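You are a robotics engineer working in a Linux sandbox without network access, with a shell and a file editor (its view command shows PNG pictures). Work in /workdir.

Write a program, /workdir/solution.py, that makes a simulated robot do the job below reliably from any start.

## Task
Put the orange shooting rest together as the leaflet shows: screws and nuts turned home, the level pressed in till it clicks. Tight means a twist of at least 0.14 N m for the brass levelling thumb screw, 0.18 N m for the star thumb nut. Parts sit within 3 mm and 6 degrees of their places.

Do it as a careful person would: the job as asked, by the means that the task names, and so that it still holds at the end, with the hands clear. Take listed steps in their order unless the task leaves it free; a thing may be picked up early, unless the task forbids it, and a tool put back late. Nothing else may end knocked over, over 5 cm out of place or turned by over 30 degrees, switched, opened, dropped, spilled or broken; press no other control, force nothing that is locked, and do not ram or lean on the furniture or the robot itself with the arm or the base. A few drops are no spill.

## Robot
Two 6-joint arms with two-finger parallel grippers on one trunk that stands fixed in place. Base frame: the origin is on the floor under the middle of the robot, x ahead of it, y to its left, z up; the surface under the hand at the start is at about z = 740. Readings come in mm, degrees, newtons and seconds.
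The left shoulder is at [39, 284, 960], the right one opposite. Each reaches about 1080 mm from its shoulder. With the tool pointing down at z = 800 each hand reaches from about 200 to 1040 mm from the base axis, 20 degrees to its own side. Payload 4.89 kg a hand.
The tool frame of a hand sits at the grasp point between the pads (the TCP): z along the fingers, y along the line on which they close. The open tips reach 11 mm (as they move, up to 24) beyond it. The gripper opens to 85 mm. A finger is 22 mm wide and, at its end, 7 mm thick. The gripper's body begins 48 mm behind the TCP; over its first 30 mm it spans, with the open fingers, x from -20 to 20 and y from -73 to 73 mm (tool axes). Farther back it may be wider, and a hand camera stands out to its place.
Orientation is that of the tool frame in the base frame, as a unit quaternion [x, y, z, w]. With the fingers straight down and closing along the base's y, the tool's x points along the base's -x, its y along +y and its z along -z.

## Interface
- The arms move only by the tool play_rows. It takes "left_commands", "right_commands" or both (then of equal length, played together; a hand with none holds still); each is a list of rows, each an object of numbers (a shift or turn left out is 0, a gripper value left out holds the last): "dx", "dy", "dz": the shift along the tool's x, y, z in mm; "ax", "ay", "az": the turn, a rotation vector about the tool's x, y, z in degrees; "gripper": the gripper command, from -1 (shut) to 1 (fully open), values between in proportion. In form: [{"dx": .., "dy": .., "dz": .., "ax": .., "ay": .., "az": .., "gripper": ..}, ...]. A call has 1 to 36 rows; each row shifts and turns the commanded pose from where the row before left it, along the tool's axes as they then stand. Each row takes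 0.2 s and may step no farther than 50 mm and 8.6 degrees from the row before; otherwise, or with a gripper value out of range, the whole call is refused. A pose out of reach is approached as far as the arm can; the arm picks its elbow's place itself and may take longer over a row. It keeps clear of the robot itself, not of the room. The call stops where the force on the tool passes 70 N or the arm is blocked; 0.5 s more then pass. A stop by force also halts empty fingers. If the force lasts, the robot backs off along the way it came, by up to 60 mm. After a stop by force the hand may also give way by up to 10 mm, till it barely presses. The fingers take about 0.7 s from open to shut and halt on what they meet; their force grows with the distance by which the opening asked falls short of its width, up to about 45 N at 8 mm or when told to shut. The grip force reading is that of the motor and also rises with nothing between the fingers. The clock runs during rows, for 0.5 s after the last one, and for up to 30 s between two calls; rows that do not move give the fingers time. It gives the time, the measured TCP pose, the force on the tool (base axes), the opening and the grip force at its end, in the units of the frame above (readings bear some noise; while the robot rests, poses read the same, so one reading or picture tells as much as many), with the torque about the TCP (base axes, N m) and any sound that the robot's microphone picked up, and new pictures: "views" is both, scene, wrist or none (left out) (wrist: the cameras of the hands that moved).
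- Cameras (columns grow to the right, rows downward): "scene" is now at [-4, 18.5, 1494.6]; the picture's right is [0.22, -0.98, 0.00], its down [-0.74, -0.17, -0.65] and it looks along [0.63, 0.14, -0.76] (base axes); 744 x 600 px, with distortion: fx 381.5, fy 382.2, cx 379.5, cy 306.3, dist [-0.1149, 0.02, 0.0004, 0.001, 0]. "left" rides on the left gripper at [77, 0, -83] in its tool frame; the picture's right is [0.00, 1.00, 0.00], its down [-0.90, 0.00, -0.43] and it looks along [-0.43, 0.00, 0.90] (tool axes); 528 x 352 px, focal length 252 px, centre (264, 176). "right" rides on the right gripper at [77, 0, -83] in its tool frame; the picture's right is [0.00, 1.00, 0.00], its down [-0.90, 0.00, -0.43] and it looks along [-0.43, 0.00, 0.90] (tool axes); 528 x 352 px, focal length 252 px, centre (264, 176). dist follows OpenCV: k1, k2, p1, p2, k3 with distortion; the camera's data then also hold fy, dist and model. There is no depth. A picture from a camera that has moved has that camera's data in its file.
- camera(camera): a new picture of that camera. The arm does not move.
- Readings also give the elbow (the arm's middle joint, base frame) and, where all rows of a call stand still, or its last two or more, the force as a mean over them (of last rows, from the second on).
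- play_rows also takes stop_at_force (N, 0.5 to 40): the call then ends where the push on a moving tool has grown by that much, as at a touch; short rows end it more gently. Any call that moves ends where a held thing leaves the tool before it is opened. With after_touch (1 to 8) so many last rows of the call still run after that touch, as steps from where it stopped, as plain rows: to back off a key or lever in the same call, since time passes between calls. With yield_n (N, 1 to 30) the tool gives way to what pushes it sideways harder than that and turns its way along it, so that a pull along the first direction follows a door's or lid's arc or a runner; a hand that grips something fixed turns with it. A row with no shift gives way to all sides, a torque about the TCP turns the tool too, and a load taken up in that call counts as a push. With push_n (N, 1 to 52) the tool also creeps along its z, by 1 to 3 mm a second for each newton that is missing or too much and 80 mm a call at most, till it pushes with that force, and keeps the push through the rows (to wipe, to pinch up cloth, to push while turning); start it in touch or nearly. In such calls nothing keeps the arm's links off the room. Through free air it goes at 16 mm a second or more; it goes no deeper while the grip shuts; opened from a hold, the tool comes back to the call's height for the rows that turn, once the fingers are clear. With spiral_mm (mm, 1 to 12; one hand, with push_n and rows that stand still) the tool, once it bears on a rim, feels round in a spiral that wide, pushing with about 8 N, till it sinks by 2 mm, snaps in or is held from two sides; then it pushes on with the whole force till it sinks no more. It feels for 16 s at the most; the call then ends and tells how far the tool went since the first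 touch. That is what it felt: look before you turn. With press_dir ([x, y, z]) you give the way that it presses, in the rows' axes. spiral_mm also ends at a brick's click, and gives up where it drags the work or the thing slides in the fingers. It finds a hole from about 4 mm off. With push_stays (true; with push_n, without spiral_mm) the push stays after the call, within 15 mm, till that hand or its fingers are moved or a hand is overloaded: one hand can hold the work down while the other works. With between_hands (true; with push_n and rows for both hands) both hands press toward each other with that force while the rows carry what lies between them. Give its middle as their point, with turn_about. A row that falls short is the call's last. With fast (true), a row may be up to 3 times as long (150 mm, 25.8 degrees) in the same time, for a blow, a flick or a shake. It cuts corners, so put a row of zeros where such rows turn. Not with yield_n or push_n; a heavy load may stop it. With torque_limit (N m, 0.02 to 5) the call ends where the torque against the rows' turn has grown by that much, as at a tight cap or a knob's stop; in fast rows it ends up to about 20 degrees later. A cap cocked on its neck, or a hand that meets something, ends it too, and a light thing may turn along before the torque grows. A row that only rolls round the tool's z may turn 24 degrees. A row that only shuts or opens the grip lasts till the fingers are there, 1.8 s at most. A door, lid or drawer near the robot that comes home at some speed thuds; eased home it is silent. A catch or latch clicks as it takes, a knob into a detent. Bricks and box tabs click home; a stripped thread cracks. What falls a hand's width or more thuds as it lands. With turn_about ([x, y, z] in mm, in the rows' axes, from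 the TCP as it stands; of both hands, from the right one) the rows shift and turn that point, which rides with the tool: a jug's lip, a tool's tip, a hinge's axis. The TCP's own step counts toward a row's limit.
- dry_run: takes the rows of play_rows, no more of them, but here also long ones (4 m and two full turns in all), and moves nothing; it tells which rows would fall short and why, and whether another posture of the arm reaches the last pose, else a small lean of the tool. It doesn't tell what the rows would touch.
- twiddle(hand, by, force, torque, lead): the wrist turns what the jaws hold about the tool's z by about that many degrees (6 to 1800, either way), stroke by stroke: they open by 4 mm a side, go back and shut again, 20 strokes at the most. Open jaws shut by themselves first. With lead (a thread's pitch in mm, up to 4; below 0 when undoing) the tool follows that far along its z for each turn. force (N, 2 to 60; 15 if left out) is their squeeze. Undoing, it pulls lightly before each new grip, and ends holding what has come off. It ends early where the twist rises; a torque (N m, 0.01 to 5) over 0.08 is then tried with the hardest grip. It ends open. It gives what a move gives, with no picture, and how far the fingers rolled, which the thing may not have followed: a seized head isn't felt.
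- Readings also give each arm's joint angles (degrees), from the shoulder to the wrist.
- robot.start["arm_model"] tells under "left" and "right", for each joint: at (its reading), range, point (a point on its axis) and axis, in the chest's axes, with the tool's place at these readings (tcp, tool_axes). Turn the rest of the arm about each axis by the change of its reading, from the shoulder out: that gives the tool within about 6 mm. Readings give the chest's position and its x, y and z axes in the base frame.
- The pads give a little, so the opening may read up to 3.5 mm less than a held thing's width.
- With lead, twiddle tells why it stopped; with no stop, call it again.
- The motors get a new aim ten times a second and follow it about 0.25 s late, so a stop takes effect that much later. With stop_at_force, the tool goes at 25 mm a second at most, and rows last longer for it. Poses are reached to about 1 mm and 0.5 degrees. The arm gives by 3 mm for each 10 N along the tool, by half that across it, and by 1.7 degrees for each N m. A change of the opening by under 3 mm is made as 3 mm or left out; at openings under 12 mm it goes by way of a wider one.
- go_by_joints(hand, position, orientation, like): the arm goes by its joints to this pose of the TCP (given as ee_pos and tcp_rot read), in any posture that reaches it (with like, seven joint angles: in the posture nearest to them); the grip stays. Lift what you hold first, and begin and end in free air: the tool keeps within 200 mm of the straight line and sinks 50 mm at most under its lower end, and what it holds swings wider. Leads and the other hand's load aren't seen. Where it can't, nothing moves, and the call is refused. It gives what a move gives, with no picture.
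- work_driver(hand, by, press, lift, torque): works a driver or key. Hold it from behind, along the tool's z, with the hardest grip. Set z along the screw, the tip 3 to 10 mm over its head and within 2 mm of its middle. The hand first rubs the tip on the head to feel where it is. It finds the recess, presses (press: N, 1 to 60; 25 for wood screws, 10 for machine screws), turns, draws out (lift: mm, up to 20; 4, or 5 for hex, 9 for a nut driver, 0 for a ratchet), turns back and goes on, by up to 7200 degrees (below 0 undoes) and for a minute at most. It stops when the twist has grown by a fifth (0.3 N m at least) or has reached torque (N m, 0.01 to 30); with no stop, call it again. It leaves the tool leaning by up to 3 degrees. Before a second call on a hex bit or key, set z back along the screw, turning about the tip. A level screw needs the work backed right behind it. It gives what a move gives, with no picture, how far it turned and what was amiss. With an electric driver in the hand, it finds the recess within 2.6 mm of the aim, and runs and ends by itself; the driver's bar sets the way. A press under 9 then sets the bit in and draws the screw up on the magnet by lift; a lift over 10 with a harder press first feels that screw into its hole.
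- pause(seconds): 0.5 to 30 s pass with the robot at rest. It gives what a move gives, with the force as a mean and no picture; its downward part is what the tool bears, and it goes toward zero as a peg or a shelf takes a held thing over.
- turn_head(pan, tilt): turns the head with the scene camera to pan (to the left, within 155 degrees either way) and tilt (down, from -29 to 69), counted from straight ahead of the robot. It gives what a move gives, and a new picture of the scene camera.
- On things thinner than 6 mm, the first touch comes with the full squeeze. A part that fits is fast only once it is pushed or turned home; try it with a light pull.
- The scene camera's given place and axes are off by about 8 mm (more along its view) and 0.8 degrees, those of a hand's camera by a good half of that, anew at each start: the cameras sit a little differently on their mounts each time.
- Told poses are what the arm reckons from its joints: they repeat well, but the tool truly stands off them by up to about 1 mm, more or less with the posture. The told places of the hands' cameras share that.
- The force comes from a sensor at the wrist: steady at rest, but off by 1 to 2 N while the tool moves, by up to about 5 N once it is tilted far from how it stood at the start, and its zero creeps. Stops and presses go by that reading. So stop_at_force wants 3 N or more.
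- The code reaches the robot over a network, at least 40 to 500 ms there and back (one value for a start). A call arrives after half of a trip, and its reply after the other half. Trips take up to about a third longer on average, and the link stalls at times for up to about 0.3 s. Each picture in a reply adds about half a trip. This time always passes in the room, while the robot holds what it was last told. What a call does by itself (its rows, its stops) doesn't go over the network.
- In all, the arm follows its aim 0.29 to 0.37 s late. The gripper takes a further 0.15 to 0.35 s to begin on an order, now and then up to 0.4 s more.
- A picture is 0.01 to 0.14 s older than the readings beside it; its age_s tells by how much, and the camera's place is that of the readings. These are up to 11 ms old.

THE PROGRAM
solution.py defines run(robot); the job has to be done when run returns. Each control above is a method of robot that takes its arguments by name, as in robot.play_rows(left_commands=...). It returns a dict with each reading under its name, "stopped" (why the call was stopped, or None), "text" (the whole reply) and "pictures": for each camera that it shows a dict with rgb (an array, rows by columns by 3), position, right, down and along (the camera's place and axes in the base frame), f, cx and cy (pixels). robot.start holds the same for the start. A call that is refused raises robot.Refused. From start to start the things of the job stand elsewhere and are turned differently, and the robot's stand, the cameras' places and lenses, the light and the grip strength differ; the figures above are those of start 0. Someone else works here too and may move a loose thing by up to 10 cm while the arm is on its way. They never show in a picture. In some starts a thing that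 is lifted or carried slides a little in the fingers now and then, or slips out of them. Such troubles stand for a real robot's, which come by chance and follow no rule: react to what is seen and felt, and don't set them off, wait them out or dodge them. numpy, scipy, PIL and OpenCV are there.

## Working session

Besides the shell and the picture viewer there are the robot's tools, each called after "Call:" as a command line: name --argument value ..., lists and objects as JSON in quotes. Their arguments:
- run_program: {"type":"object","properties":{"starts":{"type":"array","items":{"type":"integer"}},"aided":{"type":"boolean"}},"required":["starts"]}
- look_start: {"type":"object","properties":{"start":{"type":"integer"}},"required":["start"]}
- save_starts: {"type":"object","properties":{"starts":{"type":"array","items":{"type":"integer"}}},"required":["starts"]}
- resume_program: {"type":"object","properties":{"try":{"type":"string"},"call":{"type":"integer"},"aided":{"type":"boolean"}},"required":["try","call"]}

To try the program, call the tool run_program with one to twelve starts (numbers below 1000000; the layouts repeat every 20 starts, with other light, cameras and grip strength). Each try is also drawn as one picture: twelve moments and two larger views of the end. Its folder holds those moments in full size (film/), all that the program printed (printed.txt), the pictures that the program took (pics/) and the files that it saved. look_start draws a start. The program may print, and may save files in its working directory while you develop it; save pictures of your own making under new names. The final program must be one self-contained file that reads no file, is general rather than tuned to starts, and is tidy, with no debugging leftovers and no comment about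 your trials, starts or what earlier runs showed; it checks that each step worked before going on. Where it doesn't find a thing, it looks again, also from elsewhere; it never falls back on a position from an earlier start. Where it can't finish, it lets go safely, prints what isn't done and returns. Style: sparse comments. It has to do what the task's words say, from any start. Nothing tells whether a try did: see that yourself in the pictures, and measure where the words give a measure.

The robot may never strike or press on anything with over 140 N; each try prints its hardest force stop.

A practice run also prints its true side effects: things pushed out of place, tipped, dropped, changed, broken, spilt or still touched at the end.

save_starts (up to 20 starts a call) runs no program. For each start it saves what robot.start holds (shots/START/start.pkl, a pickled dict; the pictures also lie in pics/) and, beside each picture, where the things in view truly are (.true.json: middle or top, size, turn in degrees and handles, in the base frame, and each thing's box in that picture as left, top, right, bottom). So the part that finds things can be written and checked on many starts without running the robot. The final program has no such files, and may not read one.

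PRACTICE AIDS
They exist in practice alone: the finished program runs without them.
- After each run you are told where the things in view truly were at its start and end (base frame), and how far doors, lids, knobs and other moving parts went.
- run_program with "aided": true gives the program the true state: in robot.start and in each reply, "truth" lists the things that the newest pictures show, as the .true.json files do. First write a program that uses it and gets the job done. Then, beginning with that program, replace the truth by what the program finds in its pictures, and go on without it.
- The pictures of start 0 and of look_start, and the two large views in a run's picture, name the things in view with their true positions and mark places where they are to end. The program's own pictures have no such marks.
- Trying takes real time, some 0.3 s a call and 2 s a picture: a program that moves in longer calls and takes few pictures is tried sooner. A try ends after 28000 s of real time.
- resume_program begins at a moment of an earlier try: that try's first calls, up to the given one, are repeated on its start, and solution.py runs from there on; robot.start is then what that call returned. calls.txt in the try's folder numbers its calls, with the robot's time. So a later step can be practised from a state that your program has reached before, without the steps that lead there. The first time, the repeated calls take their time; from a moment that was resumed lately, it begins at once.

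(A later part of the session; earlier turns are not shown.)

```bash
cd /workdir && cat src/d_arm.py src/e_plan.py
```

```text
# ---------------------------------------------------------------- the arms

class Trouble(Exception):
    """A step didn't work out and has to be tried again."""


class Lost(Trouble):
    """A search of the whole table didn't turn up a part."""


class NoGrip(Trouble):
    """A part lies where the fingers can't take it."""


class Arm:
    """One arm with its gripper and camera."""

    UPPER, FORE, OFFSET, WRIST, TOOL = 425.0, 392.0, 134.0, 100.0, 242.0
    LOW, HIGH = np.array([-100, -60, 16, -10, 22, -171]), np.array([100, 100, 146, 215, 158, 171])
    DETOURS = ((None, 0), (0, 0), (40, 0), (90, 0), (150, 0), (40, 70), (90, 70), (150, 70), (150, 150), (220, 150))

    def __init__(self, robot, name, world):
        self.robot, self.name, self.world = robot, name, world
        self.side = 1 if name == 'left' else -1
        self.base = np.add(robot.start['chest position'], robot.start['arm_model'][name]['point'][0])
        self.mount, self.bias, self.grey = np.eye(4), np.zeros(3), np.zeros(3)
        self.held, self.hold, self.grip, self.sounds = None, None, None, []
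        self.note(robot.start)
        self.aim = self.pose
        self.home = self.forward(np.array([[-55, -8, 108, 100, 90, -30]]))[0][0]
        self.body = [rod(215, 700, 1450, None, *self.base[:2] * (1, -1)), rod(130, 0, 1600, None),
                     rod(150, self.home[2, 3] - 30, 1500, None, *self.home[:2, 3] * (1, -1))]
        self.failures = []

    def note(self, reply):
        self.reply = reply
        self.pose = shift(*self.bias + reply[self.name + '_ee_pos'])
        self.pose[:3, :3] = Rotation.from_quat(reply[self.name + '_tcp_rot']).as_matrix()
        self.gap = reply[self.name + '_finger_gap']
        self.torque = np.array(reply[self.name + '_wrist_torque'])
        self.sounds += re.findall('heard: (.*)', reply['text'])
        self.joints = np.delete(reply[self.name + '_joint angles'], 2)
        return reply

    def call(self, control, **arguments):
        try:
            return getattr(self.robot, control)(**arguments)
        except self.robot.Refused as refusal:
            raise Trouble('the robot refused %s: %s' % (control, refusal)) from None

    def forward(self, joints):
        """Tool poses, and points along the links, for rows of joint angles."""
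        q = np.radians(joints).T[..., None]
        heading, pitch, lean = -self.side * q[0], q[1] + q[2] - q[3], self.side * (q[4] - np.pi / 2)
        u, v = np.cos(heading) * X + np.sin(heading) * Y, np.cos(heading) * Y - np.sin(heading) * X
        elbow = self.base + self.UPPER * (np.sin(q[1]) * u + np.cos(q[1]) * Z)
        end = elbow + self.FORE * (np.sin(q[1] + q[2]) * u + np.cos(q[1] + q[2]) * Z)
        bend = end - self.side * self.OFFSET * v
        out = np.cos(pitch) * u - np.sin(pitch) * Z
        wrist = bend + self.WRIST * out
        z = np.sin(lean) * v - np.cos(lean) * np.cross(out, v)
        x = -np.cos(q[5]) * out + self.side * np.sin(q[5]) * np.cross(z, out)
        poses = np.tile(np.eye(4), (len(joints), 1, 1))
        poses[:, :3] = np.stack([x, np.cross(z, x), z, wrist + self.TOOL * z], -1)
        links = [elbow + k * (end - elbow) for k in (0, 0.25, 0.5, 0.75, 1)] + [(end + bend) / 2, bend, wrist]
        return poses, np.stack(links, 1)

    def inverse(self, poses):
        """Joint angles in the elbow-up posture, and by how many degrees they keep within their ranges."""
        x, z = poses[:, :3, 0], poses[:, :3, 2]
        wrist = poses[:, :3, 3] - self.TOOL * z - self.base
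        heading = np.arctan2(wrist[:, 1], wrist[:, 0]) + self.side * np.arcsin(
            self.OFFSET / np.maximum(norm(wrist[:, :2]), self.OFFSET))
        u = np.cos(heading)[:, None] * X + np.sin(heading)[:, None] * Y
        v = np.cross(Z, u)
        out = unit(np.cross(z, v))
        bend = wrist - self.WRIST * out
        r, h = np.sum(bend * u, 1), bend[:, 2]
        elbow = np.arccos(np.clip((r * r + h * h - self.UPPER ** 2 - self.FORE ** 2) / (2 * self.UPPER * self.FORE), -1, 1))
        shoulder = np.arctan2(r, h) - np.arctan2(self.FORE * np.sin(elbow), self.UPPER + self.FORE * np.cos(elbow))
        pitch = np.arctan2(-out[:, 2], np.sum(out * u, 1))
        lean = np.arcsin(np.clip(np.sum(z * v, 1), -1, 1))
        roll = np.arctan2(self.side * np.sum(x * np.cross(z, out), 1), -np.sum(x * out, 1))
        joints = np.degrees(np.stack([-self.side * heading, shoulder, elbow, shoulder + elbow - pitch,
                                      np.pi / 2 + self.side * lean, roll], 1))
        return joints, np.minimum(joints - self.LOW, self.HIGH - joints).min(1)

    def room(self, poses, gap, solids, within=12.0, load=None):
        """The least clearance of hand, links and load at each pose."""
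        (points, needs), solids = hand_points(round(gap)), solids + self.body
        if load is not None:
            points, needs = np.vstack([points, load]), np.r_[needs, np.zeros(len(load))]
        room = (clearance(carried(poses, points), solids, within + 4) - needs).min(1)
        links = self.forward(self.inverse(poses)[0])[1]
        return np.minimum(np.minimum(room, clearance(links, solids, within + 68).min(1) - 68), within)

    def route(self, goal):
        """Poses that lead to the goal clear of all that is known, or None."""
        solids, load = self.world.solids([self.held]), None
        if self.held:
            load = apply(self.hold, self.held.kind.points)
        ends = np.array([self.pose, goal])
        allowed = np.minimum(self.room(ends, self.gap, solids, 15, load) - 1, 14)
        if allowed[1] < -1.5:
            return None
        top = max(self.pose[2, 3], goal[2, 3])
        best, widest = None, -np.inf
        for rise, back in self.DETOURS:
            stops = list(ends)
            if rise is not None:
                stops[1:1] = [shift(*unit((self.base - T[:3, 3]) * (1, 1, 0)) * back) @ shift(z=top + rise - T[2, 3]) @ T
                              for T in ends]
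            path = self.through(np.array(stops))
            if path is not None:
                away = norm(path[:, None, :3, 3] - ends[:, :3, 3])
                room = self.room(path, self.gap, solids, 15, load)
                spare = (room - np.minimum((allowed + 0.15 * away).min(1), 14)).min()
                if spare >= 0:
                    return path
                if spare > widest and room.min() >= min(allowed.min(), 6):
                    best, widest = path, spare
        return best

    def through(self, stops):
        """Closely spaced poses along straight lines in joint space."""
        joints, margin = self.inverse(stops)
        if (margin[1:] < 0).any():
            return None
        errors = np.array([inv(a) @ b for a, b in zip(self.forward(joints)[0], stops)])
        path = []
        for i in range(len(stops) - 1):
            line = self.forward(np.linspace(joints[i], joints[i + 1], 12))[0]
            length = norm(np.diff(line[:, :3, 3], axis=0)).max() * 11
            turned = max(norm(rotvec(inv(a) @ b)) for a, b in zip(line, line[1:])) * 11
            count = int(np.ceil(max(length / 20, turned / 4)))
            if count:
                path += list(self.forward(np.linspace(joints[i], joints[i + 1], count + 1)[1:])[0][:-1]) + [stops[i + 1]]
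        return np.array(path or [stops[-1]])

    def rows(self, poses):
        rows = []
        for a, b in zip([self.aim] + list(poses), poses):
            step = inv(a) @ b
            rows.append(dict(zip(('dx', 'dy', 'dz', 'ax', 'ay', 'az'), map(float, (*step[:3, 3], *rotvec(step))))))
        return rows

    def play(self, rows, **options):
        """Plays rows and keeps track of the commanded pose that the next ones count from."""
        self.note(self.call('play_rows', **{self.name + '_commands': rows}, **options))
        for row in rows:
            step = [row.get(k, 0) for k in ('dx', 'dy', 'dz', 'ax', 'ay', 'az')]
            self.aim = self.aim @ shift(*step[:3]) @ turn(step[3:])
        lag = inv(self.aim) @ self.pose
        trust = 1 if self.reply['stopped'] or 'push_n' in options or norm(lag[:3, 3]) > 15 else 0.3
        self.aim = self.aim @ shift(*lag[:3, 3] * trust) @ turn(rotvec(lag) * trust)
        if self.held and self.gap < min(self.grip.width / 2, 2.5):
            self.lose()
        return self.reply

    def lose(self):
        """Takes note that the held part is gone; it is first looked for right below."""
        part, self.held = self.held, None
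        centre = apply(self.pose @ self.hold, part.kind.shape.centre)
        part.put(resting(part.kind, self.pose @ self.hold, (*centre[:2], self.world.floor(centre))))
        raise Trouble('the %s slipped out of the fingers' % part.name)

    def travel(self, goal):
        """Goes to a pose through free air."""
        for _ in range(4):
            path = self.route(goal)
            if path is None:
                raise Trouble('no clear way for the %s arm' % self.name)
            path = list(path if self.held else path[::-2][::-1])
            while path and not self.play(self.rows(path[:36]))['stopped']:
                path = path[36:]
            if norm(self.pose[:3, 3] - goal[:3, 3]) < 4 and norm(rotvec(inv(self.pose) @ goal)) < 2:
                return
            if self.reply['stopped']:
                break
        raise Trouble('the %s arm did not arrive: %s' % (self.name, self.reply['stopped']))

    def line(self, goal, step=15.0, **options):
        """Goes straight to a pose nearby; tells whether the move was stopped."""
        way, twist = goal[:3, 3] - self.aim[:3, 3], rotvec(inv(self.aim) @ goal)
        count = int(np.clip(np.ceil(max(norm(way) / step, norm(twist) / 5)), 1, 36))
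        poses = [shift(*way * k) @ self.aim @ turn(twist * k) for k in np.arange(1, count + 1) / count]
        return self.play(self.rows(poses), **options)['stopped']

    def settle(self, goal):
        for _ in range(3):
            self.line(goal)
            if norm(self.pose[:3, 3] - goal[:3, 3]) < 0.5:
                break

    def feel(self, way, steps, force=4.0):
        """Goes on along a direction by these steps, until it touches something; tells whether it did."""
        for first in range(0, len(steps), 36):
            poses = [shift(*way * d) @ self.aim for d in np.cumsum(steps[first:first + 36])]
            if self.play(self.rows(poses), stop_at_force=force)['stopped']:
                return True
        return False

    def push(self, force, count=2, way=np.zeros(3), **options):
        """Bears straight down with this force for some rows, which may take it along a way."""
        rows = self.rows([shift(*way * k / count) @ self.aim for k in range(1, count + 1)]) if way.any() else [{}] * count
        self.play(rows, push_n=force, press_dir=[float(k) for k in -Z @ self.aim[:3, :3]], **options)

    def twiddle(self, **options):
        self.note(self.call('twiddle', hand=self.name, **options))
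        self.aim = self.pose
        return self.reply

    def look(self):
        return View(self.call('camera', camera=self.name)['pictures'][self.name], self)

    def open(self, gap):
        self.play([{'gripper': float(np.clip(2 * gap / OPEN - 1, -1, 1))}])

    def height_over(self, place):
        """How far the held part is above a place."""
        return (self.pose @ self.hold)[2, 3] - place.pose[2, 3]

    @property
    def busy(self):
        return norm(self.pose[:3, 3] - self.home[:3, 3]) > 10

    def park(self):
        if self.busy:
            self.travel(self.home)

    def viewpoints(self, target, distance, subject=None):
        """Clear tool poses that point the camera at the target, with their pitch, azimuth and blocked share."""
        grid = np.array(list(itertools.product((10, 25, 40, 52), range(-180, 180, 20))), float)
        poses = np.array([shift(*target) @ turn(Z, azimuth) @ turn(Y, -pitch) @ DOWN @ turn(Z, 90) @ shift(z=-distance)
                          @ turn(X, -5) @ inv(CAMERA) for pitch, azimuth in grid])
        good = self.inverse(poses)[1] > 3
        if good.any():
            good[good] = np.min([self.room(poses[good], gap, self.world.solids(), 16) for gap in (self.gap, OPEN)], 0) > 15
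        others = Shape([s for s in self.world.solids([subject]) if (s.normals @ target > s.offsets).any()])
        marks = target + 10 * np.array([Z, X + Z, Z - X, Y + Z, Z - Y])
        blocked = np.array([others.hides(marks, (T @ CAMERA)[:3, 3]).mean() for T in poses[good]])
        return poses[good], *grid[good].T, blocked

    def view(self, target, distance, pitch, azimuth):
        """Takes a picture of the target from about this side."""
        poses, pitches, azimuths, _ = self.viewpoints(target, distance)
        return self.visit(poses, abs(pitches - pitch) / 10 + abs((azimuths - azimuth + 180) % 360 - 180) / 30)

    def view_anew(self, target, distance, earlier, subject=None):
        """Takes a picture of the target from a side that the earlier views don't cover."""
        for farther in (0, 50, 110):
            poses, pitches, _, blocked = self.viewpoints(target, distance + farther, subject)
            if len(poses) > 3:
                break
        if not len(poses):
            return None
        apart = [angle((poses @ CAMERA)[:, :3, 3] - target, v.eye - target) for v in earlier] or [42 - abs(pitches - 25)]
        effort = abs(self.inverse(poses)[0] - self.joints).max(1)
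        return self.visit(poses, effort / 12 + 60 * blocked - np.minimum(np.min(apart, 0), 42))

    def visit(self, poses, costs):
        for pose in poses[np.argsort(costs)[:4]]:
            try:
                self.travel(pose)
                if self.gap < OPEN - 5:
                    self.open(OPEN)
                return self.look()
            except Trouble:
                continue
        return None


# ---------------------------------------------------------------- planning the grips

BACK = 45.0
BLOCKED = 25.0


class Place:
    """Where a part can be put, counted from the part it goes on, if any.

    It enters the place `depth` above it and is let go up to `drop` above it.
    A part that has to be turned there must be held along its axis.
    """

    def __init__(self, local, parent=None, depth=0.0, drop=0.0, price=0.0, turned=False):
        self.local, self.parent, self.depth, self.drop, self.price, self.turned = local, parent, depth, drop, price, turned

    @property
    def pose(self):
        return self.parent.pose @ self.local if self.parent else self.local


def lift_height(part, pose, world, room):
    """How far the part has to rise from a pose to have this much room all round."""
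    solids, points = world.solids([part]), apply(pose, part.kind.points)
    heights = np.arange(0, 130, 4.0)
    clear = clearance(points + heights[:, None, None] * Z, solids, room + 1).min(1) >= room
    return heights[np.argmax(clear)] if clear.any() else 60.0


def ways_in(tools, rise):
    """The poses that the tool passes on its way in and out."""
    return [tools, tools @ shift(z=-18), tools @ shift(z=-BACK), shift(z=rise / 2) @ tools, shift(z=rise) @ tools]


def hand_room(arm, tools, grip, rise, turned, solids):
    passed = ways_in(tools, rise) + [tools @ turn(Z, a) for a in range(20, 360, 20) if turned]
    return np.min([arm.room(tools, grip.width, solids, 6)] + [arm.room(T, grip.opening, solids, 6) for T in passed], 0)


def times_failed(arm, tools):
    """How often the arm has had trouble at about each of these poses."""
    return sum((np.sum(tools[..., :3, :3] * failed[:3, :3], (-2, -1)) > 2.85)
               & (norm(tools[..., :3, 3] - failed[:3, 3]) < 25) for failed in arm.failures)


def grip_costs(arm, part, place, world, grips):
    """For each grip of the part at this place, its cost and the tool pose that goes with it."""
    pose = shift(z=place.drop) @ place.pose
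    rise = lift_height(part, pose, world, 8)
    fast = world.solids([p for p in world.parts if p is part or not p.fast])
    loose = [s for p in world.parts if p is not part and not p.fast for s in p.solids]
    tools = pose @ part.kind.spins[:, None] @ np.array([g.pose for g in grips])
    tilt = angle(tools[..., :3, 2], -Z)
    costs = np.where((tilt < 67) & [g.axial or not place.turned for g in grips],
                     [g.cost for g in grips] + (tilt / 40) ** 2 + 6 * tools[..., 2, 1] ** 2, np.inf)
    costs += max(0, -arm.side * pose[1, 3] - 60) / 60
    costs += 6 * times_failed(arm, tools)
    live = np.isfinite(costs)
    margin = np.min([arm.inverse(poses)[1] for poses in ways_in(tools[live], rise)], 0)
    roll = abs(arm.inverse(tools[live])[0][:, 5])
    costs[live] += np.where(margin > 0, np.maximum(0, 1 - margin / 15) ** 2 * 3 + (roll / 170) ** 2, np.inf)
    best, chosen = np.full(len(grips), np.inf), tools[0].copy()
    widths = np.array([g.width for g in grips])
    while True:
        spin, least = costs.argmin(0), costs.min(0)
        pending = least < best - 0.3
        if not pending.any():
            return best, chosen
        for width in set(widths[pending]):
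            g = np.nonzero(pending & (widths == width))[0]
            trial, grip, cost = tools[spin[g], g], grips[g[0]], least[g]
            cost[arm.room(trial, width, fast, 2) < 0.7] = np.inf
            for solids, needed, price in ((fast, 0.7, np.inf), (loose, 2, BLOCKED)):
                live = np.isfinite(cost)
                if live.any():
                    room = hand_room(arm, trial[live], grip, rise, place.turned, solids)
                    cost[live] += np.where(room < needed, price, np.maximum(0, 4 - room) / 4)
            better = cost < best[g]
            best[g[better]], chosen[g[better]] = cost[better], trial[better]
            costs[spin[g], g] = np.inf


def free_spots(part, world, wishes):
    """Clear places on the table or board, the nearest one to each wish."""
    spots = apply(world.bench, np.mgrid[-380:101:20, -420:421:20, :1].reshape(3, -1).T)
    spots = spots[spots[:, 0] > 420]
    spots[:, 2] = world.floor(spots)
    ring = level(circle(part.kind.shape.radius + 14, sides=8), 0)
    even = np.ptp(world.floor(spots[:, None] + ring), axis=1) < 1
    things = world.solids([part])[3:]
    room = np.min([clearance(spots + (0, 0, z), things, 200) for z in (5, 18, 30, 50)], 0) - part.kind.shape.radius
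    works = apply(world.base.pose, [(*foot, 0) for foot in FEET] + [(0, 0, 0)])
    room = np.minimum(room, norm((spots[:, None] - works)[..., :2]).min(1) - 85 - part.kind.shape.radius)
    cramped = np.where(even, 5 * np.maximum(0, 50 - room) + 100 * np.maximum(0, 12 - room), np.inf)
    return spots[sorted({np.argmin(cramped + norm((spots - wish)[:, :2])) for wish in wishes})]


def resting(kind, attitude, spot):
    pose = shift(*spot) @ placed(attitude, 0) @ shift(*-kind.shape.centre)
    return shift(z=spot[2] - apply(pose, kind.shape.corners)[:, 2].min()) @ pose


def headings(kind, attitude, spot, price=0.0, span=360):
    """Places on a spot with the part in this attitude, turned to all sides."""
    return [Place(resting(kind, turn(Z, yaw) @ attitude, spot), price=price) for yaw in range(0, span, 45)]


def stopovers(part, world, toward):
    """Places where the part can be set down for a new grip, or to be out of the way."""
    kind, places = part.kind, []
    others = [s for p in world.parts if p is not part and not p.fast for s in p.solids]
    for *point, depth in STANDS.get(part.name, []):
        place = Place(shift(*point), world.holders, depth)
        if clearance(apply(shift(z=6) @ place.pose, kind.points), others, 5).min() > 2:
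            places.append(place)
    middle = np.array([min(world.bench[0, 3] - 230, 520), 0, 0])
    spots = free_spots(part, world, [part.centre, middle, (middle + toward) / 2])
    for spot, tilt in itertools.product(spots, LAYS.get(part.name, [])):
        span = 360 if tilt else 360 // len(kind.symmetry)
        places += headings(kind, turn(Y, tilt), spot, 4 if tilt else 2, span)
    return places + headings(kind, part.pose, spots[0], 12)


class Reach:
    """How well each arm, with each grip, can get at a part in a place."""

    def __init__(self, arms, part, place, world, grips=None):
        self.arms, self.part, self.place, self.grips = arms, part, place, grips or part.kind.grips
        self.costs, self.tools = map(np.array, zip(*[grip_costs(arm, part, place, world, self.grips) for arm in arms]))

    def hop(self, other):
        return (self.costs + other.costs).min() + other.place.price + 5


class Move:
    """Taking a part in one place and putting it in another, with one grip."""

    def __init__(self, start, end, total=0.0):
        if not np.isfinite(start.hop(end) + total):
            raise NoGrip('there is no way to grip the %s' % start.part.name)
        a, g = np.unravel_index(np.argmin(start.costs + end.costs), end.costs.shape)
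        self.arm, self.part, self.grip, self.place, self.total = start.arms[a], start.part, start.grips[g], end.place, total
        self.take, self.leave = start.tools[a, g], end.tools[a, g]


def plan(arms, part, goals, world):
    """The next move toward one of the goals."""
    grips = part.kind.grips
    start = Reach(arms, part, Place(part.pose), world, grips)
    if not np.isfinite(start.costs).any():
        grips = part.kind.cramped_grips
        start = Reach(arms, part, Place(part.pose), world, grips)
    ends = [Reach(arms, part, goal, world, grips) for goal in goals]
    ways, stops = [(start.hop(end), end) for end in ends], []
    if min(way[0] for way in ways) > 14 and np.isfinite(start.costs).any() and len(goals) == 1:
        for place in stopovers(part, world, goals[0].pose[:3, 3]):
            if place.price and min(way[0] for way in ways) < 22:
                break
            stops.append(Reach(arms, part, place, world, grips))
            ways.append((start.hop(stops[-1]) + stops[-1].hop(ends[0]), stops[-1]))
        ways += [(start.hop(a) + a.hop(b) + b.hop(ends[0]), a) for a, b in itertools.permutations(stops, 2)]
    total, end = min(ways, key=lambda way: way[0])
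    if np.isinf(total) and np.isfinite(start.costs).any():
        return plan_tumble(arms, part, world, [g for g, cost in zip(grips, start.costs.min(0)) if np.isfinite(cost)])
    return Move(start, end, total)


def plan_tumble(arms, part, world, grips):
    """A move that sets the part down as nearly upright as one grip allows, for it to tip over from there."""
    start = Reach(arms, part, Place(part.pose), world, grips)
    spot = free_spots(part, world, [part.centre])[0]
    for tilt in range(15, int(angle(part.pose[:3, 2], Z)) - 20, 15):
        places = [place for axis in (X, -X, Y, -Y) for place in headings(part.kind, turn(axis, tilt), spot)]
        end = min((Reach(arms, part, place, world, grips) for place in places), key=start.hop)
        if np.isfinite(start.hop(end)):
            return Move(start, end, 100)
    raise NoGrip('there is no way to stand the %s up' % part.name)


def fingertip_poses(part, leans):
    """Poses of the shut hand with its tips on the middle of the part's top."""
    points = apply(part.pose, part.kind.points)
    away = norm((points - part.centre)[:, :2])
    top = np.r_[part.centre[:2], points[away < away.min() + 8, 2].max()]
    tools = np.array([turn(Z, yaw) @ turn(Y, lean) @ DOWN @ turn(Z, roll)
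                      for lean in leans for yaw in range(0, 360, 15) for roll in range(0, 360 if lean else 1, 90)])
    corners = carried(tools, Shape(hand_model(0)[0]).corners)
    lowest = corners[..., 2:] < corners[..., 2:].min(1, keepdims=True) + 0.1
    tools[:, :3, 3] = top - (corners * lowest).sum(1) / lowest.sum(1)
    return tools


def first_clear(arms, tools, shifts, solids):
    """The first of the poses that an arm can hold, with shut fingers, at each of the shifts; or None."""
    found = []
    for arm in arms:
        good = (np.min([arm.inverse(shift(*s) @ tools)[1] for s in shifts], 0) > 3) & (times_failed(arm, tools) == 0)
        for s in shifts:
            if good.any():
                good[good] = arm.room(shift(*s) @ tools[good], 0, solids, 3) > 1
        found += [(i + norm(arm.base - tools[i, :3, 3]) / 10, arm, tools[i]) for i in np.nonzero(good)[0][:1]]
    return min(found, key=lambda f: f[0])[1:] if found else None


def plan_drag(arms, part, world):
    """An arm, the pose of its finger tips on the part, and a way along which to drag the part into the open."""
    solids, points = world.solids([part]), apply(shift(z=1.5) @ part.pose, part.kind.points)
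    points = points[clearance(points, solids, 1) > 0]
    ways = np.vstack([level(circle(length, sides=24), 0) for length in (25, 60, 100)])
    openness = np.min([clearance(part.centre + ways + z * Z, solids[3:], 80) for z in (3, 30, 60, 100)], 0)
    tools = fingertip_poses(part, (0, 15, 30, 45, 57))
    hand, needs = hand_points(0)
    tools = tools[(clearance(carried(shift(z=3) @ tools, hand), part.solids, 6) - needs).min(1) > 0]
    tools = tools[np.any([arm.room(tools, 0, solids, 3) > 1 for arm in arms], 0)]
    possible = []
    for way in ways[np.argsort(norm(ways) / 4 - openness)]:
        steps = np.linspace(0, 1, int(norm(way) / 6))[:, None] * way
        if len(tools) and clearance(points + steps[:, None], solids, 1).min() > -1:
            if choice := first_clear(arms, tools, [way, *steps[::2], 14 * Z, way + 14 * Z], solids):
                possible.append((*choice, way))
                spot = part.centre + way
                end = Place(resting(part.kind, part.pose, (*spot[:2], world.floor(spot))))
                if Reach(arms, part, end, world).costs.min() < BLOCKED:
                    return possible[-1]
    if not possible:
        raise Trouble('the %s can be neither gripped nor dragged' % part.name)
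    return possible[0]
```

```bash
cd /workdir && cat src/b_models.py dev/wrap.py
```

```text
# ---------------------------------------------------------------- the hand

CAMERA = shift(77, 0, -83) @ turn(Y, -25.5) @ turn(Z, 90)
DOWN = turn(Y, 180)
OPEN = 85.0


def tip_reach(gap):
    """How far the finger tips reach beyond the TCP."""
    return np.sqrt(57.5 ** 2 - (gap / 2 - 5.7) ** 2) - 33


def link(a, b, half):
    along = unit(np.subtract(b, a)) * half
    across = np.array([-along[1], along[0]])
    return [a - 0.7 * along - across, b + 0.7 * along - across, b + 0.7 * along + across, a - 0.7 * along + across]


@functools.cache
def hand_model(gap):
    """The solids of the fingers and of the rest of the hand, in the tool frame."""
    tip, y = tip_reach(gap), gap / 2
    pivot = np.array([y + 7.5, tip - 44.5])
    knuckle = pivot + (18, -6.5)
    crank = np.arctan2(pivot[1] + 77.5, pivot[0] - 13.2) - 0.99
    elbow = np.array([30.6 + 31.7 * np.cos(crank), -83.5 + 31.7 * np.sin(crank)])

    def pair(outline, half):
        return [slab([(k * a, b) for a, b in outline], -half, half, 'black').moved(turn(Z, 90)) for k in (1, -1)]

    fingers = pair(rectangle(y, y + 7.5, tip - 37.5, tip), 11)
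    fingers += pair([(y + 7, tip - 3), (y + 12, tip - 3), (y + 14, tip - 20), (y + 14, tip - 40), (y + 7, tip - 40)], 8)
    body = pair(link(np.array([13.2, -77.5]), pivot, 6), 19.5) + pair(link(pivot, knuckle, 6), 13.5)
    body += pair(link(knuckle, elbow, 6), 13.5) + pair(link(np.array([30.6, -83.5]), elbow, 6), 9)
    body += [Solid(level(rectangle(-16, 16, -42, 42), -80), level(rectangle(-16, 16, -20, 20), -48), 'black'),
             box(-16, 16, -42, 42, -98, -80, 'black'), box(-55, -20, -17, 17, -122, -83, 'black'),
             box(-16, 16, -16, 16, -28, 0, 'black').moved(CAMERA), rod(39, -190, -96, 'black')]
    return fingers, body


@functools.cache
def hand_points(gap):
    """Surface samples of the hand, and the room that each one needs."""
    fingers, body = hand_model(gap)
    fine = np.vstack([Shape(fingers, step=5).skin[0][:, :3], Shape(fingers, step=4).edges[:, :3],
                      fingers[0].corners, fingers[1].corners])
    coarse = np.vstack([s.skin(14)[::1 if len(s.low) < 9 else 2, :3] for s in body] + [s.corners for s in body])
    return np.vstack([fine, coarse]), np.r_[np.zeros(len(fine)), np.full(len(coarse), 4.0)]


# ---------------------------------------------------------------- the bench, in the frame of the tripod base

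TABLE = -12.0
FEET = [(125 * np.cos(a), 125 * np.sin(a)) for a in np.radians([60, -60, 180])]
FOOT_TOP, LEVEL_X, LEVEL_TOP, HUB_TOP, POST_TOP = 26.0, -75.0, 43.5, 56.0, 72.0
RACK_HOLES, RACK_TOP = [(-145, 265), (-145, 327.5), (-145, 390)], 34.0
# Where a part stands in its holder and how deep, and the tilts at which it can be laid down.
STANDS = {'ring': [(-45, 215, 10, 5)], 'wheel': [(-35, 345, 8, 6)], 'pin': [(85, 345, 5.5, 18)],
          'column': [(75, 220, 3.5, 50.5)], 'washer': [(-80, -385, 12, 5), (-135, -385, 12, 5)],
          'screw': [(x, y, 4, 30) for x, y in RACK_HOLES]}
LAYS = {'screw': [72], 'level': [0, 90], 'wheel': [0], 'column': [0, 77], 'cradle': [0], 'jaw': [0, 90, -55],
        'nut': [0, -90], 'bag': [0, 90], 'pin': [85]}

TRIPOD = Shape(
    [rod(29.8, 3, HUB_TOP, 'orange'), rod(16.7, HUB_TOP, POST_TOP, 'steel'), rod(11.4, 28, LEVEL_TOP, 'orange', LEVEL_X)]
    + [rod(15.8, 0, FOOT_TOP, 'orange', x, y) for x, y in FEET]
    + [slab([(20, 3), (117, 3), (117, 20.5), (20, 41.5)], -11.5, 11.5, 'orange').moved(turn(Z, a)) for a in (60, -60, 180)],
    [Mark(rectangle(-9.2, 9.2, -9.2, 9.2), POST_TOP), Mark(circle(5.3, LEVEL_X), LEVEL_TOP)]
    + [Mark(circle(4.3, x, y), FOOT_TOP) for x, y in FEET], step=3.5)
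HOLDERS = Shape(
    [box(-159.8, -130.2, 245.2, 409.8, 0, RACK_TOP, 'wood'), box(-133.8, -116.2, 151.2, 168.8, 0, 12, 'wood'),
     box(57.2, 92.8, 202.2, 237.8, 0, 54, 'wood'), box(73.2, 96.8, 333.2, 356.8, 0, 23.5, 'wood')]
    + [box(-2.3, 45.3, y - 6, y + 6, 0, 35, 'wood') for y in (-260, -380)]
    + [rod(2.6, 0, 11, 'wood', -135, y) for y in (-70, 70)],
    [Mark(circle(4.4, x, y), RACK_TOP) for x, y in RACK_HOLES]
    + [Mark(circle(5.4, -125, 160), 12), Mark(rectangle(65.3, 84.7, 210.3, 229.7), 54)], step=3.5)
POSTS = ([rod(21, 0, 10, 'wood', -45, 215), rod(16, 10, 15, 'wood', -45, 215),
          rod(21, 0, 8, 'wood', -35, 345), rod(16, 8, 14, 'wood', -35, 345)]
         + [rod(r, 0, top, 'wood', x, -385) for x in (-80, -135) for r, top in ((5.8, 12), (3, 17))])
BOARD = box(-178, 128, -428, 428, TABLE, -0.5, 'wood')
MAT = box(-177, 127, -427, 427, -1, 0, 'board')
TOP = box(-440, 370, -490, 1400, TABLE - 60, TABLE, 'wood')
SURROUNDINGS = [slab([(140, TABLE), (340, TABLE), (290, 260), (273, 260), (140, 0)], -217, 217, None),
                box(-180, 130, 438, 1400, TABLE, 2, None), box(-110, 130, 505, 1400, TABLE, 110, None),
                box(15, 55, 452, 505, TABLE, 135, None), box(70, 125, 480, 505, TABLE, 100, None),
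                slab([(135, TABLE), (340, TABLE), (290, 260), (268, 260), (135, 0)], 580, 1400, None),
                box(385, 500, -2000, 2000, -750, 1500, None)]


# ---------------------------------------------------------------- the parts

def spins(count):
    return [turn(Z, 360 * k / count) for k in range(count)]


class Grip:
    """The tool's pose in a part's frame when the pads close on `width` at `point`.

    They close along `across`; the fingers lean by `lean` from the part's -z, reach `depth` past the point
    and stand `aside` from it.
    """

    def __init__(self, point, across, width, depth, lean, aside, flip, cost):
        self.width, self.lean, self.cost, self.point = width, lean, cost, np.array(point, float)
        self.opening, self.axial = min(round(width) + 13, 85), lean == 0 and point[2] > 20
        self.flat = lean == 0 and 0 < point[2] - depth < 2.1
        self.pose = (shift(*point) @ turn(Z, across - 90) @ DOWN @ turn(Y, lean)
                     @ shift(aside, 0, depth - tip_reach(width)) @ turn(Z, flip))

    def cramped(self, aside):
        """The same grip for a tight spot: opened less, and moved aside."""
        grip = copy.copy(self)
        grip.opening, grip.pose = round(self.width) + 7, self.pose @ shift(aside)
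        grip.axial, grip.cost = self.axial and not aside, self.cost + abs(aside) / 4
        return grip


def grips(point, across, width, depth, leans=range(-165, 181, 15), cost=0.0, asides=(0,)):
    return [Grip(point, across, width, depth, lean, aside, flip, cost + abs(aside) / 4)
            for lean in leans for aside in asides for flip in (0, 180) if lean or not aside]


def end_grips(point, width, depth, cost, leans=(0,)):
    """Grips that close along the part's z axis."""
    found = grips((0, 0, 0), 90, width, depth, leans, cost)
    for grip in found:
        grip.pose, grip.point = shift(*point) @ turn(X, 90) @ grip.pose, np.array(point, float)
    return found


class Kind:
    """A sort of part: its shape, its symmetry, how it can lie and how it can be held."""

    def __init__(self, name, solids, marks, symmetry, rests, holds, wobble=28):
        self.name, self.symmetry, self.holds = name, np.array(symmetry), holds
        self.shape = Shape(solids, marks, step=2.0 if Shape(solids).radius < 40 else 3.0)
        self.rough = Shape(solids, marks, step=max(3.0, self.shape.radius / 9))
        self.rests, self.wobble = rests, wobble
        self.spins = self.symmetry[:1] if name == 'wheel' else self.symmetry

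    def admits(self, grip):
        """Whether the open hand can come in without touching the part."""
        points, needs = hand_points(grip.opening)
        way = np.array([grip.pose @ shift(z=-back) for back in (0, 8, 20, 35)])
        return (clearance(carried(way, points), self.shape.solids, 8) - needs / 2).min() > 0.3

    def grips(self):
        return list(filter(self.admits, self.holds))

    def cramped_grips(self):
        return list(filter(self.admits, [grip.cramped(aside) for grip in self.holds for aside in (0, -3, 3)]))

    def points(self):
        return np.vstack([self.rough.edges[:, :3], self.rough.skin[0][:, :3]])

    def nearest(self, place, pose):
        """The place, spun by the part's symmetry to lie nearest to the pose."""
        if len(self.symmetry) == 24:
            return placed(swing(pose[:3, 2], place[:3, 2]) @ pose, place[:3, 3])
        return max(place @ self.symmetry, key=lambda T: np.sum(T[:3, :3] * pose[:3, :3]))

    def misfit(self, pose, place):
        """How far, in mm and degrees, a pose is from a place."""
        place = self.nearest(place, pose)
        return norm(apply(pose, self.shape.centre) - apply(place, self.shape.centre)), norm(rotvec(inv(place) @ pose))


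def make_kinds():
    upright, flipped, side = np.eye(4), turn(Y, 180), turn(Y, 90)
    half = range(0, 181, 15)
    star = np.array([(r * np.cos(a), r * np.sin(a)) for k in range(5) for d, r in ((-7, 13.8), (0, 14.4), (7, 13.8))
                     for a in [np.radians(72 * k + d)]])
    spoke = moved([rod(4, 22, 38, 'steel'), rod(6.7, 38, 53.8, 'black')], shift(z=7) @ turn(Y, 90))
    ear = [(21.2, 34.5), (44.2, 34.5), (44.2, 50), (41, 54.5), (32, 54.5), (27, 51)]
    kinds = [
        Kind('base', TRIPOD.solids, TRIPOD.marks, spins(1), [upright], []),
        Kind('holders', HOLDERS.solids, HOLDERS.marks, spins(1), [upright], []),
        Kind('screw', [rod(3.8, 0.5, 30, 'steel'), rod(7.6, 30, 35.7, 'brass'), rod(14.45, 35.7, 46.5, 'brass')], [],
             spins(24), [upright, turn(Y, 72), side, flipped], grips((0, 0, 41), 90, 30, 6, half, asides=(0, 5))
             + grips((0, 0, 18), 90, 7.6, 3, half[7:], 4)
             + end_grips((0, 0, 23.5), 46.5, 5, 2) + end_grips((0, 0, 41), 11, -8.5, 3)),
        Kind('level', [rod(5, 0, 8, 'black'), rod(10.9, 8, 19.2, 'black')], [Mark(circle(9.1), 19.2, 'green')],
             spins(24), [upright, side, turn(Y, 55), flipped], grips((0, 0, 13.5), 90, 22, 4, half, asides=(0, -6, 6))
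             + grips((0, 0, 16), 90, 22, 2.5, half[2:5], 1) + grips((0, 0, 8.5), 90, 22, 2.5, half[8:11], 1)
             + end_grips((0, 0, 9.6), 19.4, 4, 2)),
        Kind('ring', [rod(26.7, 0, 4, 'brass')], [Mark(circle(17.8), 4), Mark(circle(17.8), 0, up=-1)],
             spins(24), [upright], grips((0, 0, 2), 90, 54, 4, half[:4]) + grips((0, 0, 2), 90, 54, 0, [0], 5)),
        Kind('wheel', [rod(25.8, 0, 14, 'steel')] + [s for a in (-90, 30, 150) for s in moved(spoke, turn(Z, a))],
             [Mark(circle(17.8), 14), Mark(circle(17.8), 0, up=-1)], spins(3), [upright],
             [g for a in (0, 120, 240) for g in grips(apply(turn(Z, a), (0, -5, 7)), a, 52, 4.5, range(-30, 31, 15))]),
        Kind('column', [box(-8.7, 8.7, -8.7, 8.7, 0, 93.7, 'steel'), rod(21.8, 50.5, 56.2, 'black')], [],
             spins(4), [upright, turn(Y, 77), turn(Y, 77) @ turn(Z, 45), turn(Y, 109), flipped],
             grips((0, 0, 80), 90, 17.6, 9, half) + grips((0, 0, 18), 90, 17.6, 7, half, 1)
             + [g for a in half[:6] for g in grips((0, 0, 53), a, 44, 6, half[2:10] if a else half, 3 if a else 2)]),
        Kind('cradle', [rod(17.7, 0, 30.3, 'black'), box(-28.4, 28.4, -85.6, 85.6, 30.3, 38, 'black'),
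                        box(26.3, 28.4, -85.6, 85.6, 38, 41.6, 'black'), box(-28.4, -26.3, -85.6, 85.6, 38, 41.6, 'black'),
                        box(20, 75.8, -7.8, 7.8, 30.3, 34, 'black'), rod(7.7, 30.3, 55.8, 'black', 75.8)]
             + [rod(2.7, 38, 58, 'steel', 0, y) for y in (-68, 68)], [Mark(circle(4.3, 75.8), 55.8)],
             spins(1), [upright, flipped, turn(Y, -90)],
             [g for y, cost in ((23, 0), (-23, 0), (40, 1), (-40, 1)) for g in grips((0, y, 36), 0, 57, 8, cost=cost)]),
        Kind('jaw', [box(-17, 21.5, -24.8, 24.8, 0, 3.4, 'steel'), box(18.2, 21.5, -24.8, 24.8, 3.4, 27.8, 'steel')],
             [Mark(circle(3.2), 3.4, 'hole'), Mark(circle(3.2), 0, 'hole', -1)],
             spins(1), [upright, side, turn(X, 90), turn(X, -90), turn(Y, -147)],
             grips((19.85, 0, 22), 0, 3.4, 5, range(-90, 91, 15)) + grips((19.85, 0, 18), 90, 50, 8, cost=1)
             + grips((-8, 0, 1.7), 90, 50, 3, cost=2) + grips((18, 0, 3), 90, 50, 6, cost=2)),
        Kind('washer', [rod(9.8, 0, 3, 'white')], [Mark(circle(3.5), 3), Mark(circle(3.5), 0, up=-1)],
             spins(24), [upright], grips((0, 0, 1.5), 90, 20, 4.5, half[:5], asides=(0, -6, 6))
             + grips((0, 0, 1.5), 90, 20, -0.5, [0], 5), 42),
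        Kind('nut', [rod(7.1, 0, 21, 'black'), prism(star, 21, 33, 'black')], [],
             spins(5), [upright, turn(Y, -90), turn(Y, -72), flipped],
             grips((0, 0, 27), 0, 28, 3.5, half[:1]) + grips((0, 0, 27), 90, 28, 3, cost=1)
             + grips((0, 0, 9), 90, 14.4, 3, cost=2) + end_grips((0, 0, 16.5), 33, 4, 2)),
        Kind('bag', [box(-44.2, 44.2, -24.4, 24.4, 0, 34.5, 'leather')]
             + [slab([(k * x, z) for x, z in ear], -24.4, 24.4, 'leather') for k in (1, -1)], [],
             spins(2), [upright, turn(X, 90), side, flipped],
             grips((0, 0, 22), 90, 50, 7)
             + [g for x in (-33, 33) for g in grips((x, 0, 46), 90, 50, 7, range(-60, 61, 15), 4)
                + end_grips((x, 0, 27.2), 54.5, 7, 4, range(-165, 181, 15))], 14),
        Kind('pin', [rod(3.9, 0, 62, 'steel'), rod(5.9, 18, 20.5, 'steel'), rod(8.8, 62, 80.2, 'red'),
                     Solid(level(circle(8.8), 80.2), level(circle(6), 83.3), 'red')], [],
             spins(24), [upright, turn(Y, 85), flipped], grips((0, 0, 72), 90, 18, 7, half)
             + grips((0, 0, 68), 90, 18, 1.5, [45], 2) + grips((0, 0, 70), 90, 18, 3.5, [60], 2)),
    ]
    return {k.name: k for k in kinds}


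KINDS = make_kinds()


class Part:
    def __init__(self, name, fast=False):
        self.kind, self.name, self.fast = KINDS[name], name, fast
        self.pose, self.solids, self.views, self.riders = None, [], [], []

    def put(self, pose):
        """Sets the pose; whatever sits on the part goes along."""
        for rider in self.riders:
            rider.put(pose @ inv(self.pose) @ rider.pose)
        if pose is not None and len(self.kind.symmetry) == 24:
            across = np.cross(Z, pose[:3, 2]) if abs(pose[2, 2]) < 0.99 else Y
            pose = pose @ turn(Z, np.degrees(np.arctan2(-across @ pose[:3, 0], across @ pose[:3, 1])))
        self.pose, self.views = pose, []
        self.solids = [] if pose is None else moved(self.kind.shape.solids, pose)

    @property
    def centre(self):
        return apply(self.pose, self.kind.shape.centre)

    @property
    def load(self):
        return [part for rider in self.riders for part in (rider, *rider.load)]


class World:
    """Where the bench and the parts are believed to be."""

    def __init__(self):
        names = 'screw screw screw level ring wheel column cradle jaw jaw washer washer nut nut bag pin'
        self.base, self.holders = Part('base', True), Part('holders', True)
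        self.parts = [self.base, self.holders] + [Part(name) for name in names.split()]
        self.bench, self.fixed, self.unseen = None, [], []

    def set_bench(self, pose):
        self.bench, self.fixed = pose, moved([TOP, BOARD, MAT] + POSTS + SURROUNDINGS, pose)
        self.base.put(pose)
        self.holders.put(pose)

    def named(self, name):
        return [part for part in self.parts if part.name == name]

    def solids(self, without=()):
        return self.fixed + self.unseen + [s for p in self.parts if p not in without for s in p.solids]

    def floor(self, points):
        """The height of the board or table under each point."""
        local = apply(inv(self.bench), points)
        on_board = (local[..., :2] > BOARD.least[:2]).all(-1) & (local[..., :2] < BOARD.most[:2]).all(-1)
        return self.bench[2, 3] + np.where(on_board, 0, TABLE)


# ================= dev wrapper
import pickle,os,time,glob,traceback,copy
np.set_printoptions(precision=1,suppress=True,linewidth=200)
CALLS=open('calls.pkl','wb'); LOG=open('log.txt','w',buffering=1); os.makedirs('dbg',exist_ok=True); os.makedirs('ck',exist_ok=True)
class Spy:
    Refused=Exception
    def __init__(s,r): s.r=r; s.start=r.start; s.n=0; s.t=r.start['time']; s.truth=r.start.get('truth'); s.Refused=r.Refused; s.pics=0
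    def __getattr__(s,name):
        f=getattr(s.r,name)
        def call(**k):
            try: r=f(**k)
            except s.r.Refused as e: log('REFUSED',name,e); raise
            s.n+=1; s.t=r.get('time',s.t)
            if r.get('truth'): s.truth=r['truth']
            pickle.dump((s.n,name,k,{a:b for a,b in r.items() if a not in('pictures',)},[(a.aim,a.hold if a.held else None) for a in JOB.arms]),CALLS); CALLS.flush()
            if name=='camera': s.pics+=1; return r
            h='left' if 'left_commands' in k or k.get('hand')=='left' else 'right'
            rows=k.get(h+'_commands',[]); o={a:(np.round(b,2).tolist() if isinstance(b,list) else b) for a,b in k.items() if 'commands' not in a}
            extra=' | '.join(l for l in r['text'].split('\n') if l.strip() and not re.match(r'(time|left_|right_|chest|head|truth|\w+ joints allow|stops so far)',l))
            extra=re.sub(r'stopped in row (\d+) \(\w+ hand\):',r'STOP\1',extra).replace('the force on the tool changed by as much as was asked','touch'); extra=re.sub(r'; the commanded pose[^|]*','',extra)
            if o.get('stop_at_force') and not r['stopped']: return r
            if o or r['stopped'] or extra or "'gripper': -1" in str(rows):
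                log('   .',name[:4],h[0],len(rows),o or '',np.array(r[h+'_ee_pos']),'F',np.array(r[h+'_wrist_force']),'gap',r[h+'_finger_gap'],extra[:330])
            return r
        return call
SPY=None; JOB=None
def log(*a): print('%d %.0f'%(SPY.n,SPY.t),*a,file=LOG)
def overlay(v,items,centre,k=2,box=(360,300)):
    im=cv2.resize((255*np.clip(v.image[:,:,::-1],0,1)**1.5).astype(np.uint8),None,fx=k,fy=k,interpolation=cv2.INTER_CUBIC)
    for sh,T in items:
        P,uv=v.outline(sh,T)[:2]
        for p,s in zip((uv+.5)*k-.5,v.sees(P)):
            if 0<p[0]<im.shape[1] and 0<p[1]<im.shape[0]: cv2.circle(im,(int(round(p[0])),int(round(p[1]))),1,(0,255,0) if s else (255,0,255),-1)
    c=np.clip(v.project(np.array(centre,float))[0]*k,0,v.size*k-1)
    return np.ascontiguousarray(cv2.getRectSubPix(im,box,tuple(map(float,c)))[::-1,::-1])
def shot(tag,v,sh,T,c=None):
    im=overlay(v,[(sh,T)],apply(T,sh.centre) if c is None else c,2 if sh.radius<45 or c is not None else 1)
    cv2.putText(im,'%d %s'%(SPY.n,tag),(3,14),0,0.5,(0,255,255),1)
    n=len(os.listdir('dbg')); cv2.imwrite('dbg/%04d_%03d_%s.jpg'%(SPY.n,n,tag.replace(' ','_')),im)
NAME=dict(base='xx',holders='xx',screw='levelling',level='spirit',ring='thrust ring',wheel='height wheel',column='column',cradle='cradle',jaw='jaw',washer='washer',nut='thumb nut',bag='bag',pin='stop pin')
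def truth_of(part,T):
    k=part.kind; c=apply(T,(k.shape.corners.min(0)+k.shape.corners.max(0))/2)
    ts=[t for t in SPY.truth or [] if NAME[part.name] in t['name']]
    if not ts: return ''
    t=min(ts,key=lambda t:norm(c-t['centre'])); return 'true d%s tilt %d/%.0f yaw %d'%(c-t['centre'],t['tilt'],angle(T[:3,2],Z),t['yaw'])
def brief(T):
    L=inv(JOB.world.bench)@T; return '%s tilt %.0f yaw %.0f'%(L[:3,3],angle(L[:3,2],Z),np.degrees(np.arctan2(L[1,0],L[0,0])))
def delta(T,E,frame):
    D=inv(frame)@T@inv(E)@frame; return '%s %s'%(D[:3,3],rotvec(D))
def trace(what,*a):
    if what=='reach':
        p,v,T,q=a; log('reach',p.name,'q %.2f'%q,T[:3,3]-p.pose[:3,3],truth_of(p,T)); shot('reach '+p.name,v,p.kind.shape,T)
    elif what=='hold':
        p,v,s,f,E,fr=a; log('still',p.name,'q %.2f'%s[2],delta(s[0],E,fr),truth_of(p,s[0])); shot('still '+p.name,v,p.kind.shape,s[0])
        if f[2]>s[2]+.05: log('SLID?',p.name,'q %.2f'%f[2],delta(f[0],E,fr),truth_of(p,f[0])); shot('slid '+p.name,v,p.kind.shape,f[0])
    elif what=='guide':
        sh,v,T,q,E,fr=a; log(what,delta(T,E,fr),'q %.2f'%q if q else ''); shot(what,v,sh,T,fr[:3,3]+(0,0,15))
    elif what=='move':
        m,o=a; log('MOVE',m.part.name,m.arm.name,'w %.0f lean %d'%(m.grip.width,m.grip.lean),'tilt %.0f>%.0f'%(angle(m.take[:3,2],-Z),angle(m.leave[:3,2],-Z)),'from',brief(m.part.pose),'to',brief(m.place.pose),'BLOCKED by '+o.name if o else ''); pickle.dump((m.arm.name,m.part.name,m.take,m.leave,m.grip.width,JOB.world.bench,[(p.name,p.pose,p.fast) for p in JOB.world.parts]),open('ck/move%04d.pk'%SPY.n,'wb'))
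    elif what=='seated':
        p,pl=a; log('SEATED',p.name,brief(p.pose),'misfit %.1f %.1f'%p.kind.misfit(p.pose,pl.pose),(inv(pl.pose)@p.pose)[:3,3],truth_of(p,p.pose))
    elif what=='kept':
        p,V,k,n=a; log('  study',p.name,'kept %.0f %.2f'%k[1:],brief(k[0]),'| anew %.0f %.2f'%n[1:],brief(n[0]),truth_of(p,k[0]))
    elif what=='trouble': log('TROUBLE',*a)
    else: log(what,*[round(x,1) if isinstance(x,float) else x for x in a])
_rec=recognise
def recognise(kind,views,centre,span,world,thorough=True):
    T,e,q=_rec(kind,views,centre,span,world,thorough); near=min(norm(v.eye-centre) for v in views)<260
    if near:
        for v in views: shot('rec %s %.2f'%(kind.name,q),v,kind.shape,T)
    return T,e,q
def save(job,i):
    W=job.world
    st=dict(i=i,n=SPY.n,t=SPY.t,bench=W.bench,parts=[(p.name,p.pose,p.fast) for p in W.parts],arms=[(a.mount,a.bias,a.grey,a.aim) for a in job.arms],key=[a.reply[a.name+'_ee_pos'] for a in job.arms])
    pickle.dump(st,open('ck/%04d.pkl'%SPY.n,'wb')); log('=== checkpoint step',i,'call',SPY.n,'pics',SPY.pics,'cpu %.0f'%time.process_time())
def restore(job):
    r=job.robot.start; best=None
    for f in glob.glob('/workdir/runs/*/ck/*.pkl'):
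        st=pickle.load(open(f,'rb')); d=abs(st['t']-r['time'])*.05+sum(norm(np.subtract(k,r[a.name+'_ee_pos'])) for k,a in zip(st['key'],job.arms))
        if best is None or d<best[0]: best=d,st,f
    d,st,f=best; SPY.n=st['n']; log('restored',f,d); job.world.set_bench(st['bench'])
    P=job.world.parts[-len(st['parts']):]
    for p,(n,T,seat) in zip(P,st['parts']): p.put(T); p.fast=seat
    for p in P:
        if p.fast and p.name not in('base','holders'): job.world.named([s[1] for s in STEPS if s[0]==p.name][0])[0].riders.append(p)
    for a,(m,b,g,aim) in zip(job.arms,st['arms']): a.mount,a.bias,a.grey=m,b,g; a.note(r); a.aim=aim
    return st['i']
TEST=None
def run(robot):
    global SPY,JOB
    SPY=Spy(robot); job=JOB=Job(SPY)
    try:
        if robot.start['time']>1: first=restore(job)
        else:
            job.lookout.set_up(); first=FIRST
            log('bench',job.world.bench[:3,3],*[np.r_[a.mount[:3,3],rotvec(a.mount),a.bias] for a in job.arms])
        if TEST: TEST(job)
        for i,step in enumerate(job.seats):
            if first<=i<LAST:
                save(job,i); job.fit(*step)
        save(job,min(LAST,16))
    except Exception: log(traceback.format_exc()[-1500:]); print('FAILED')
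    job.withdraw()
```

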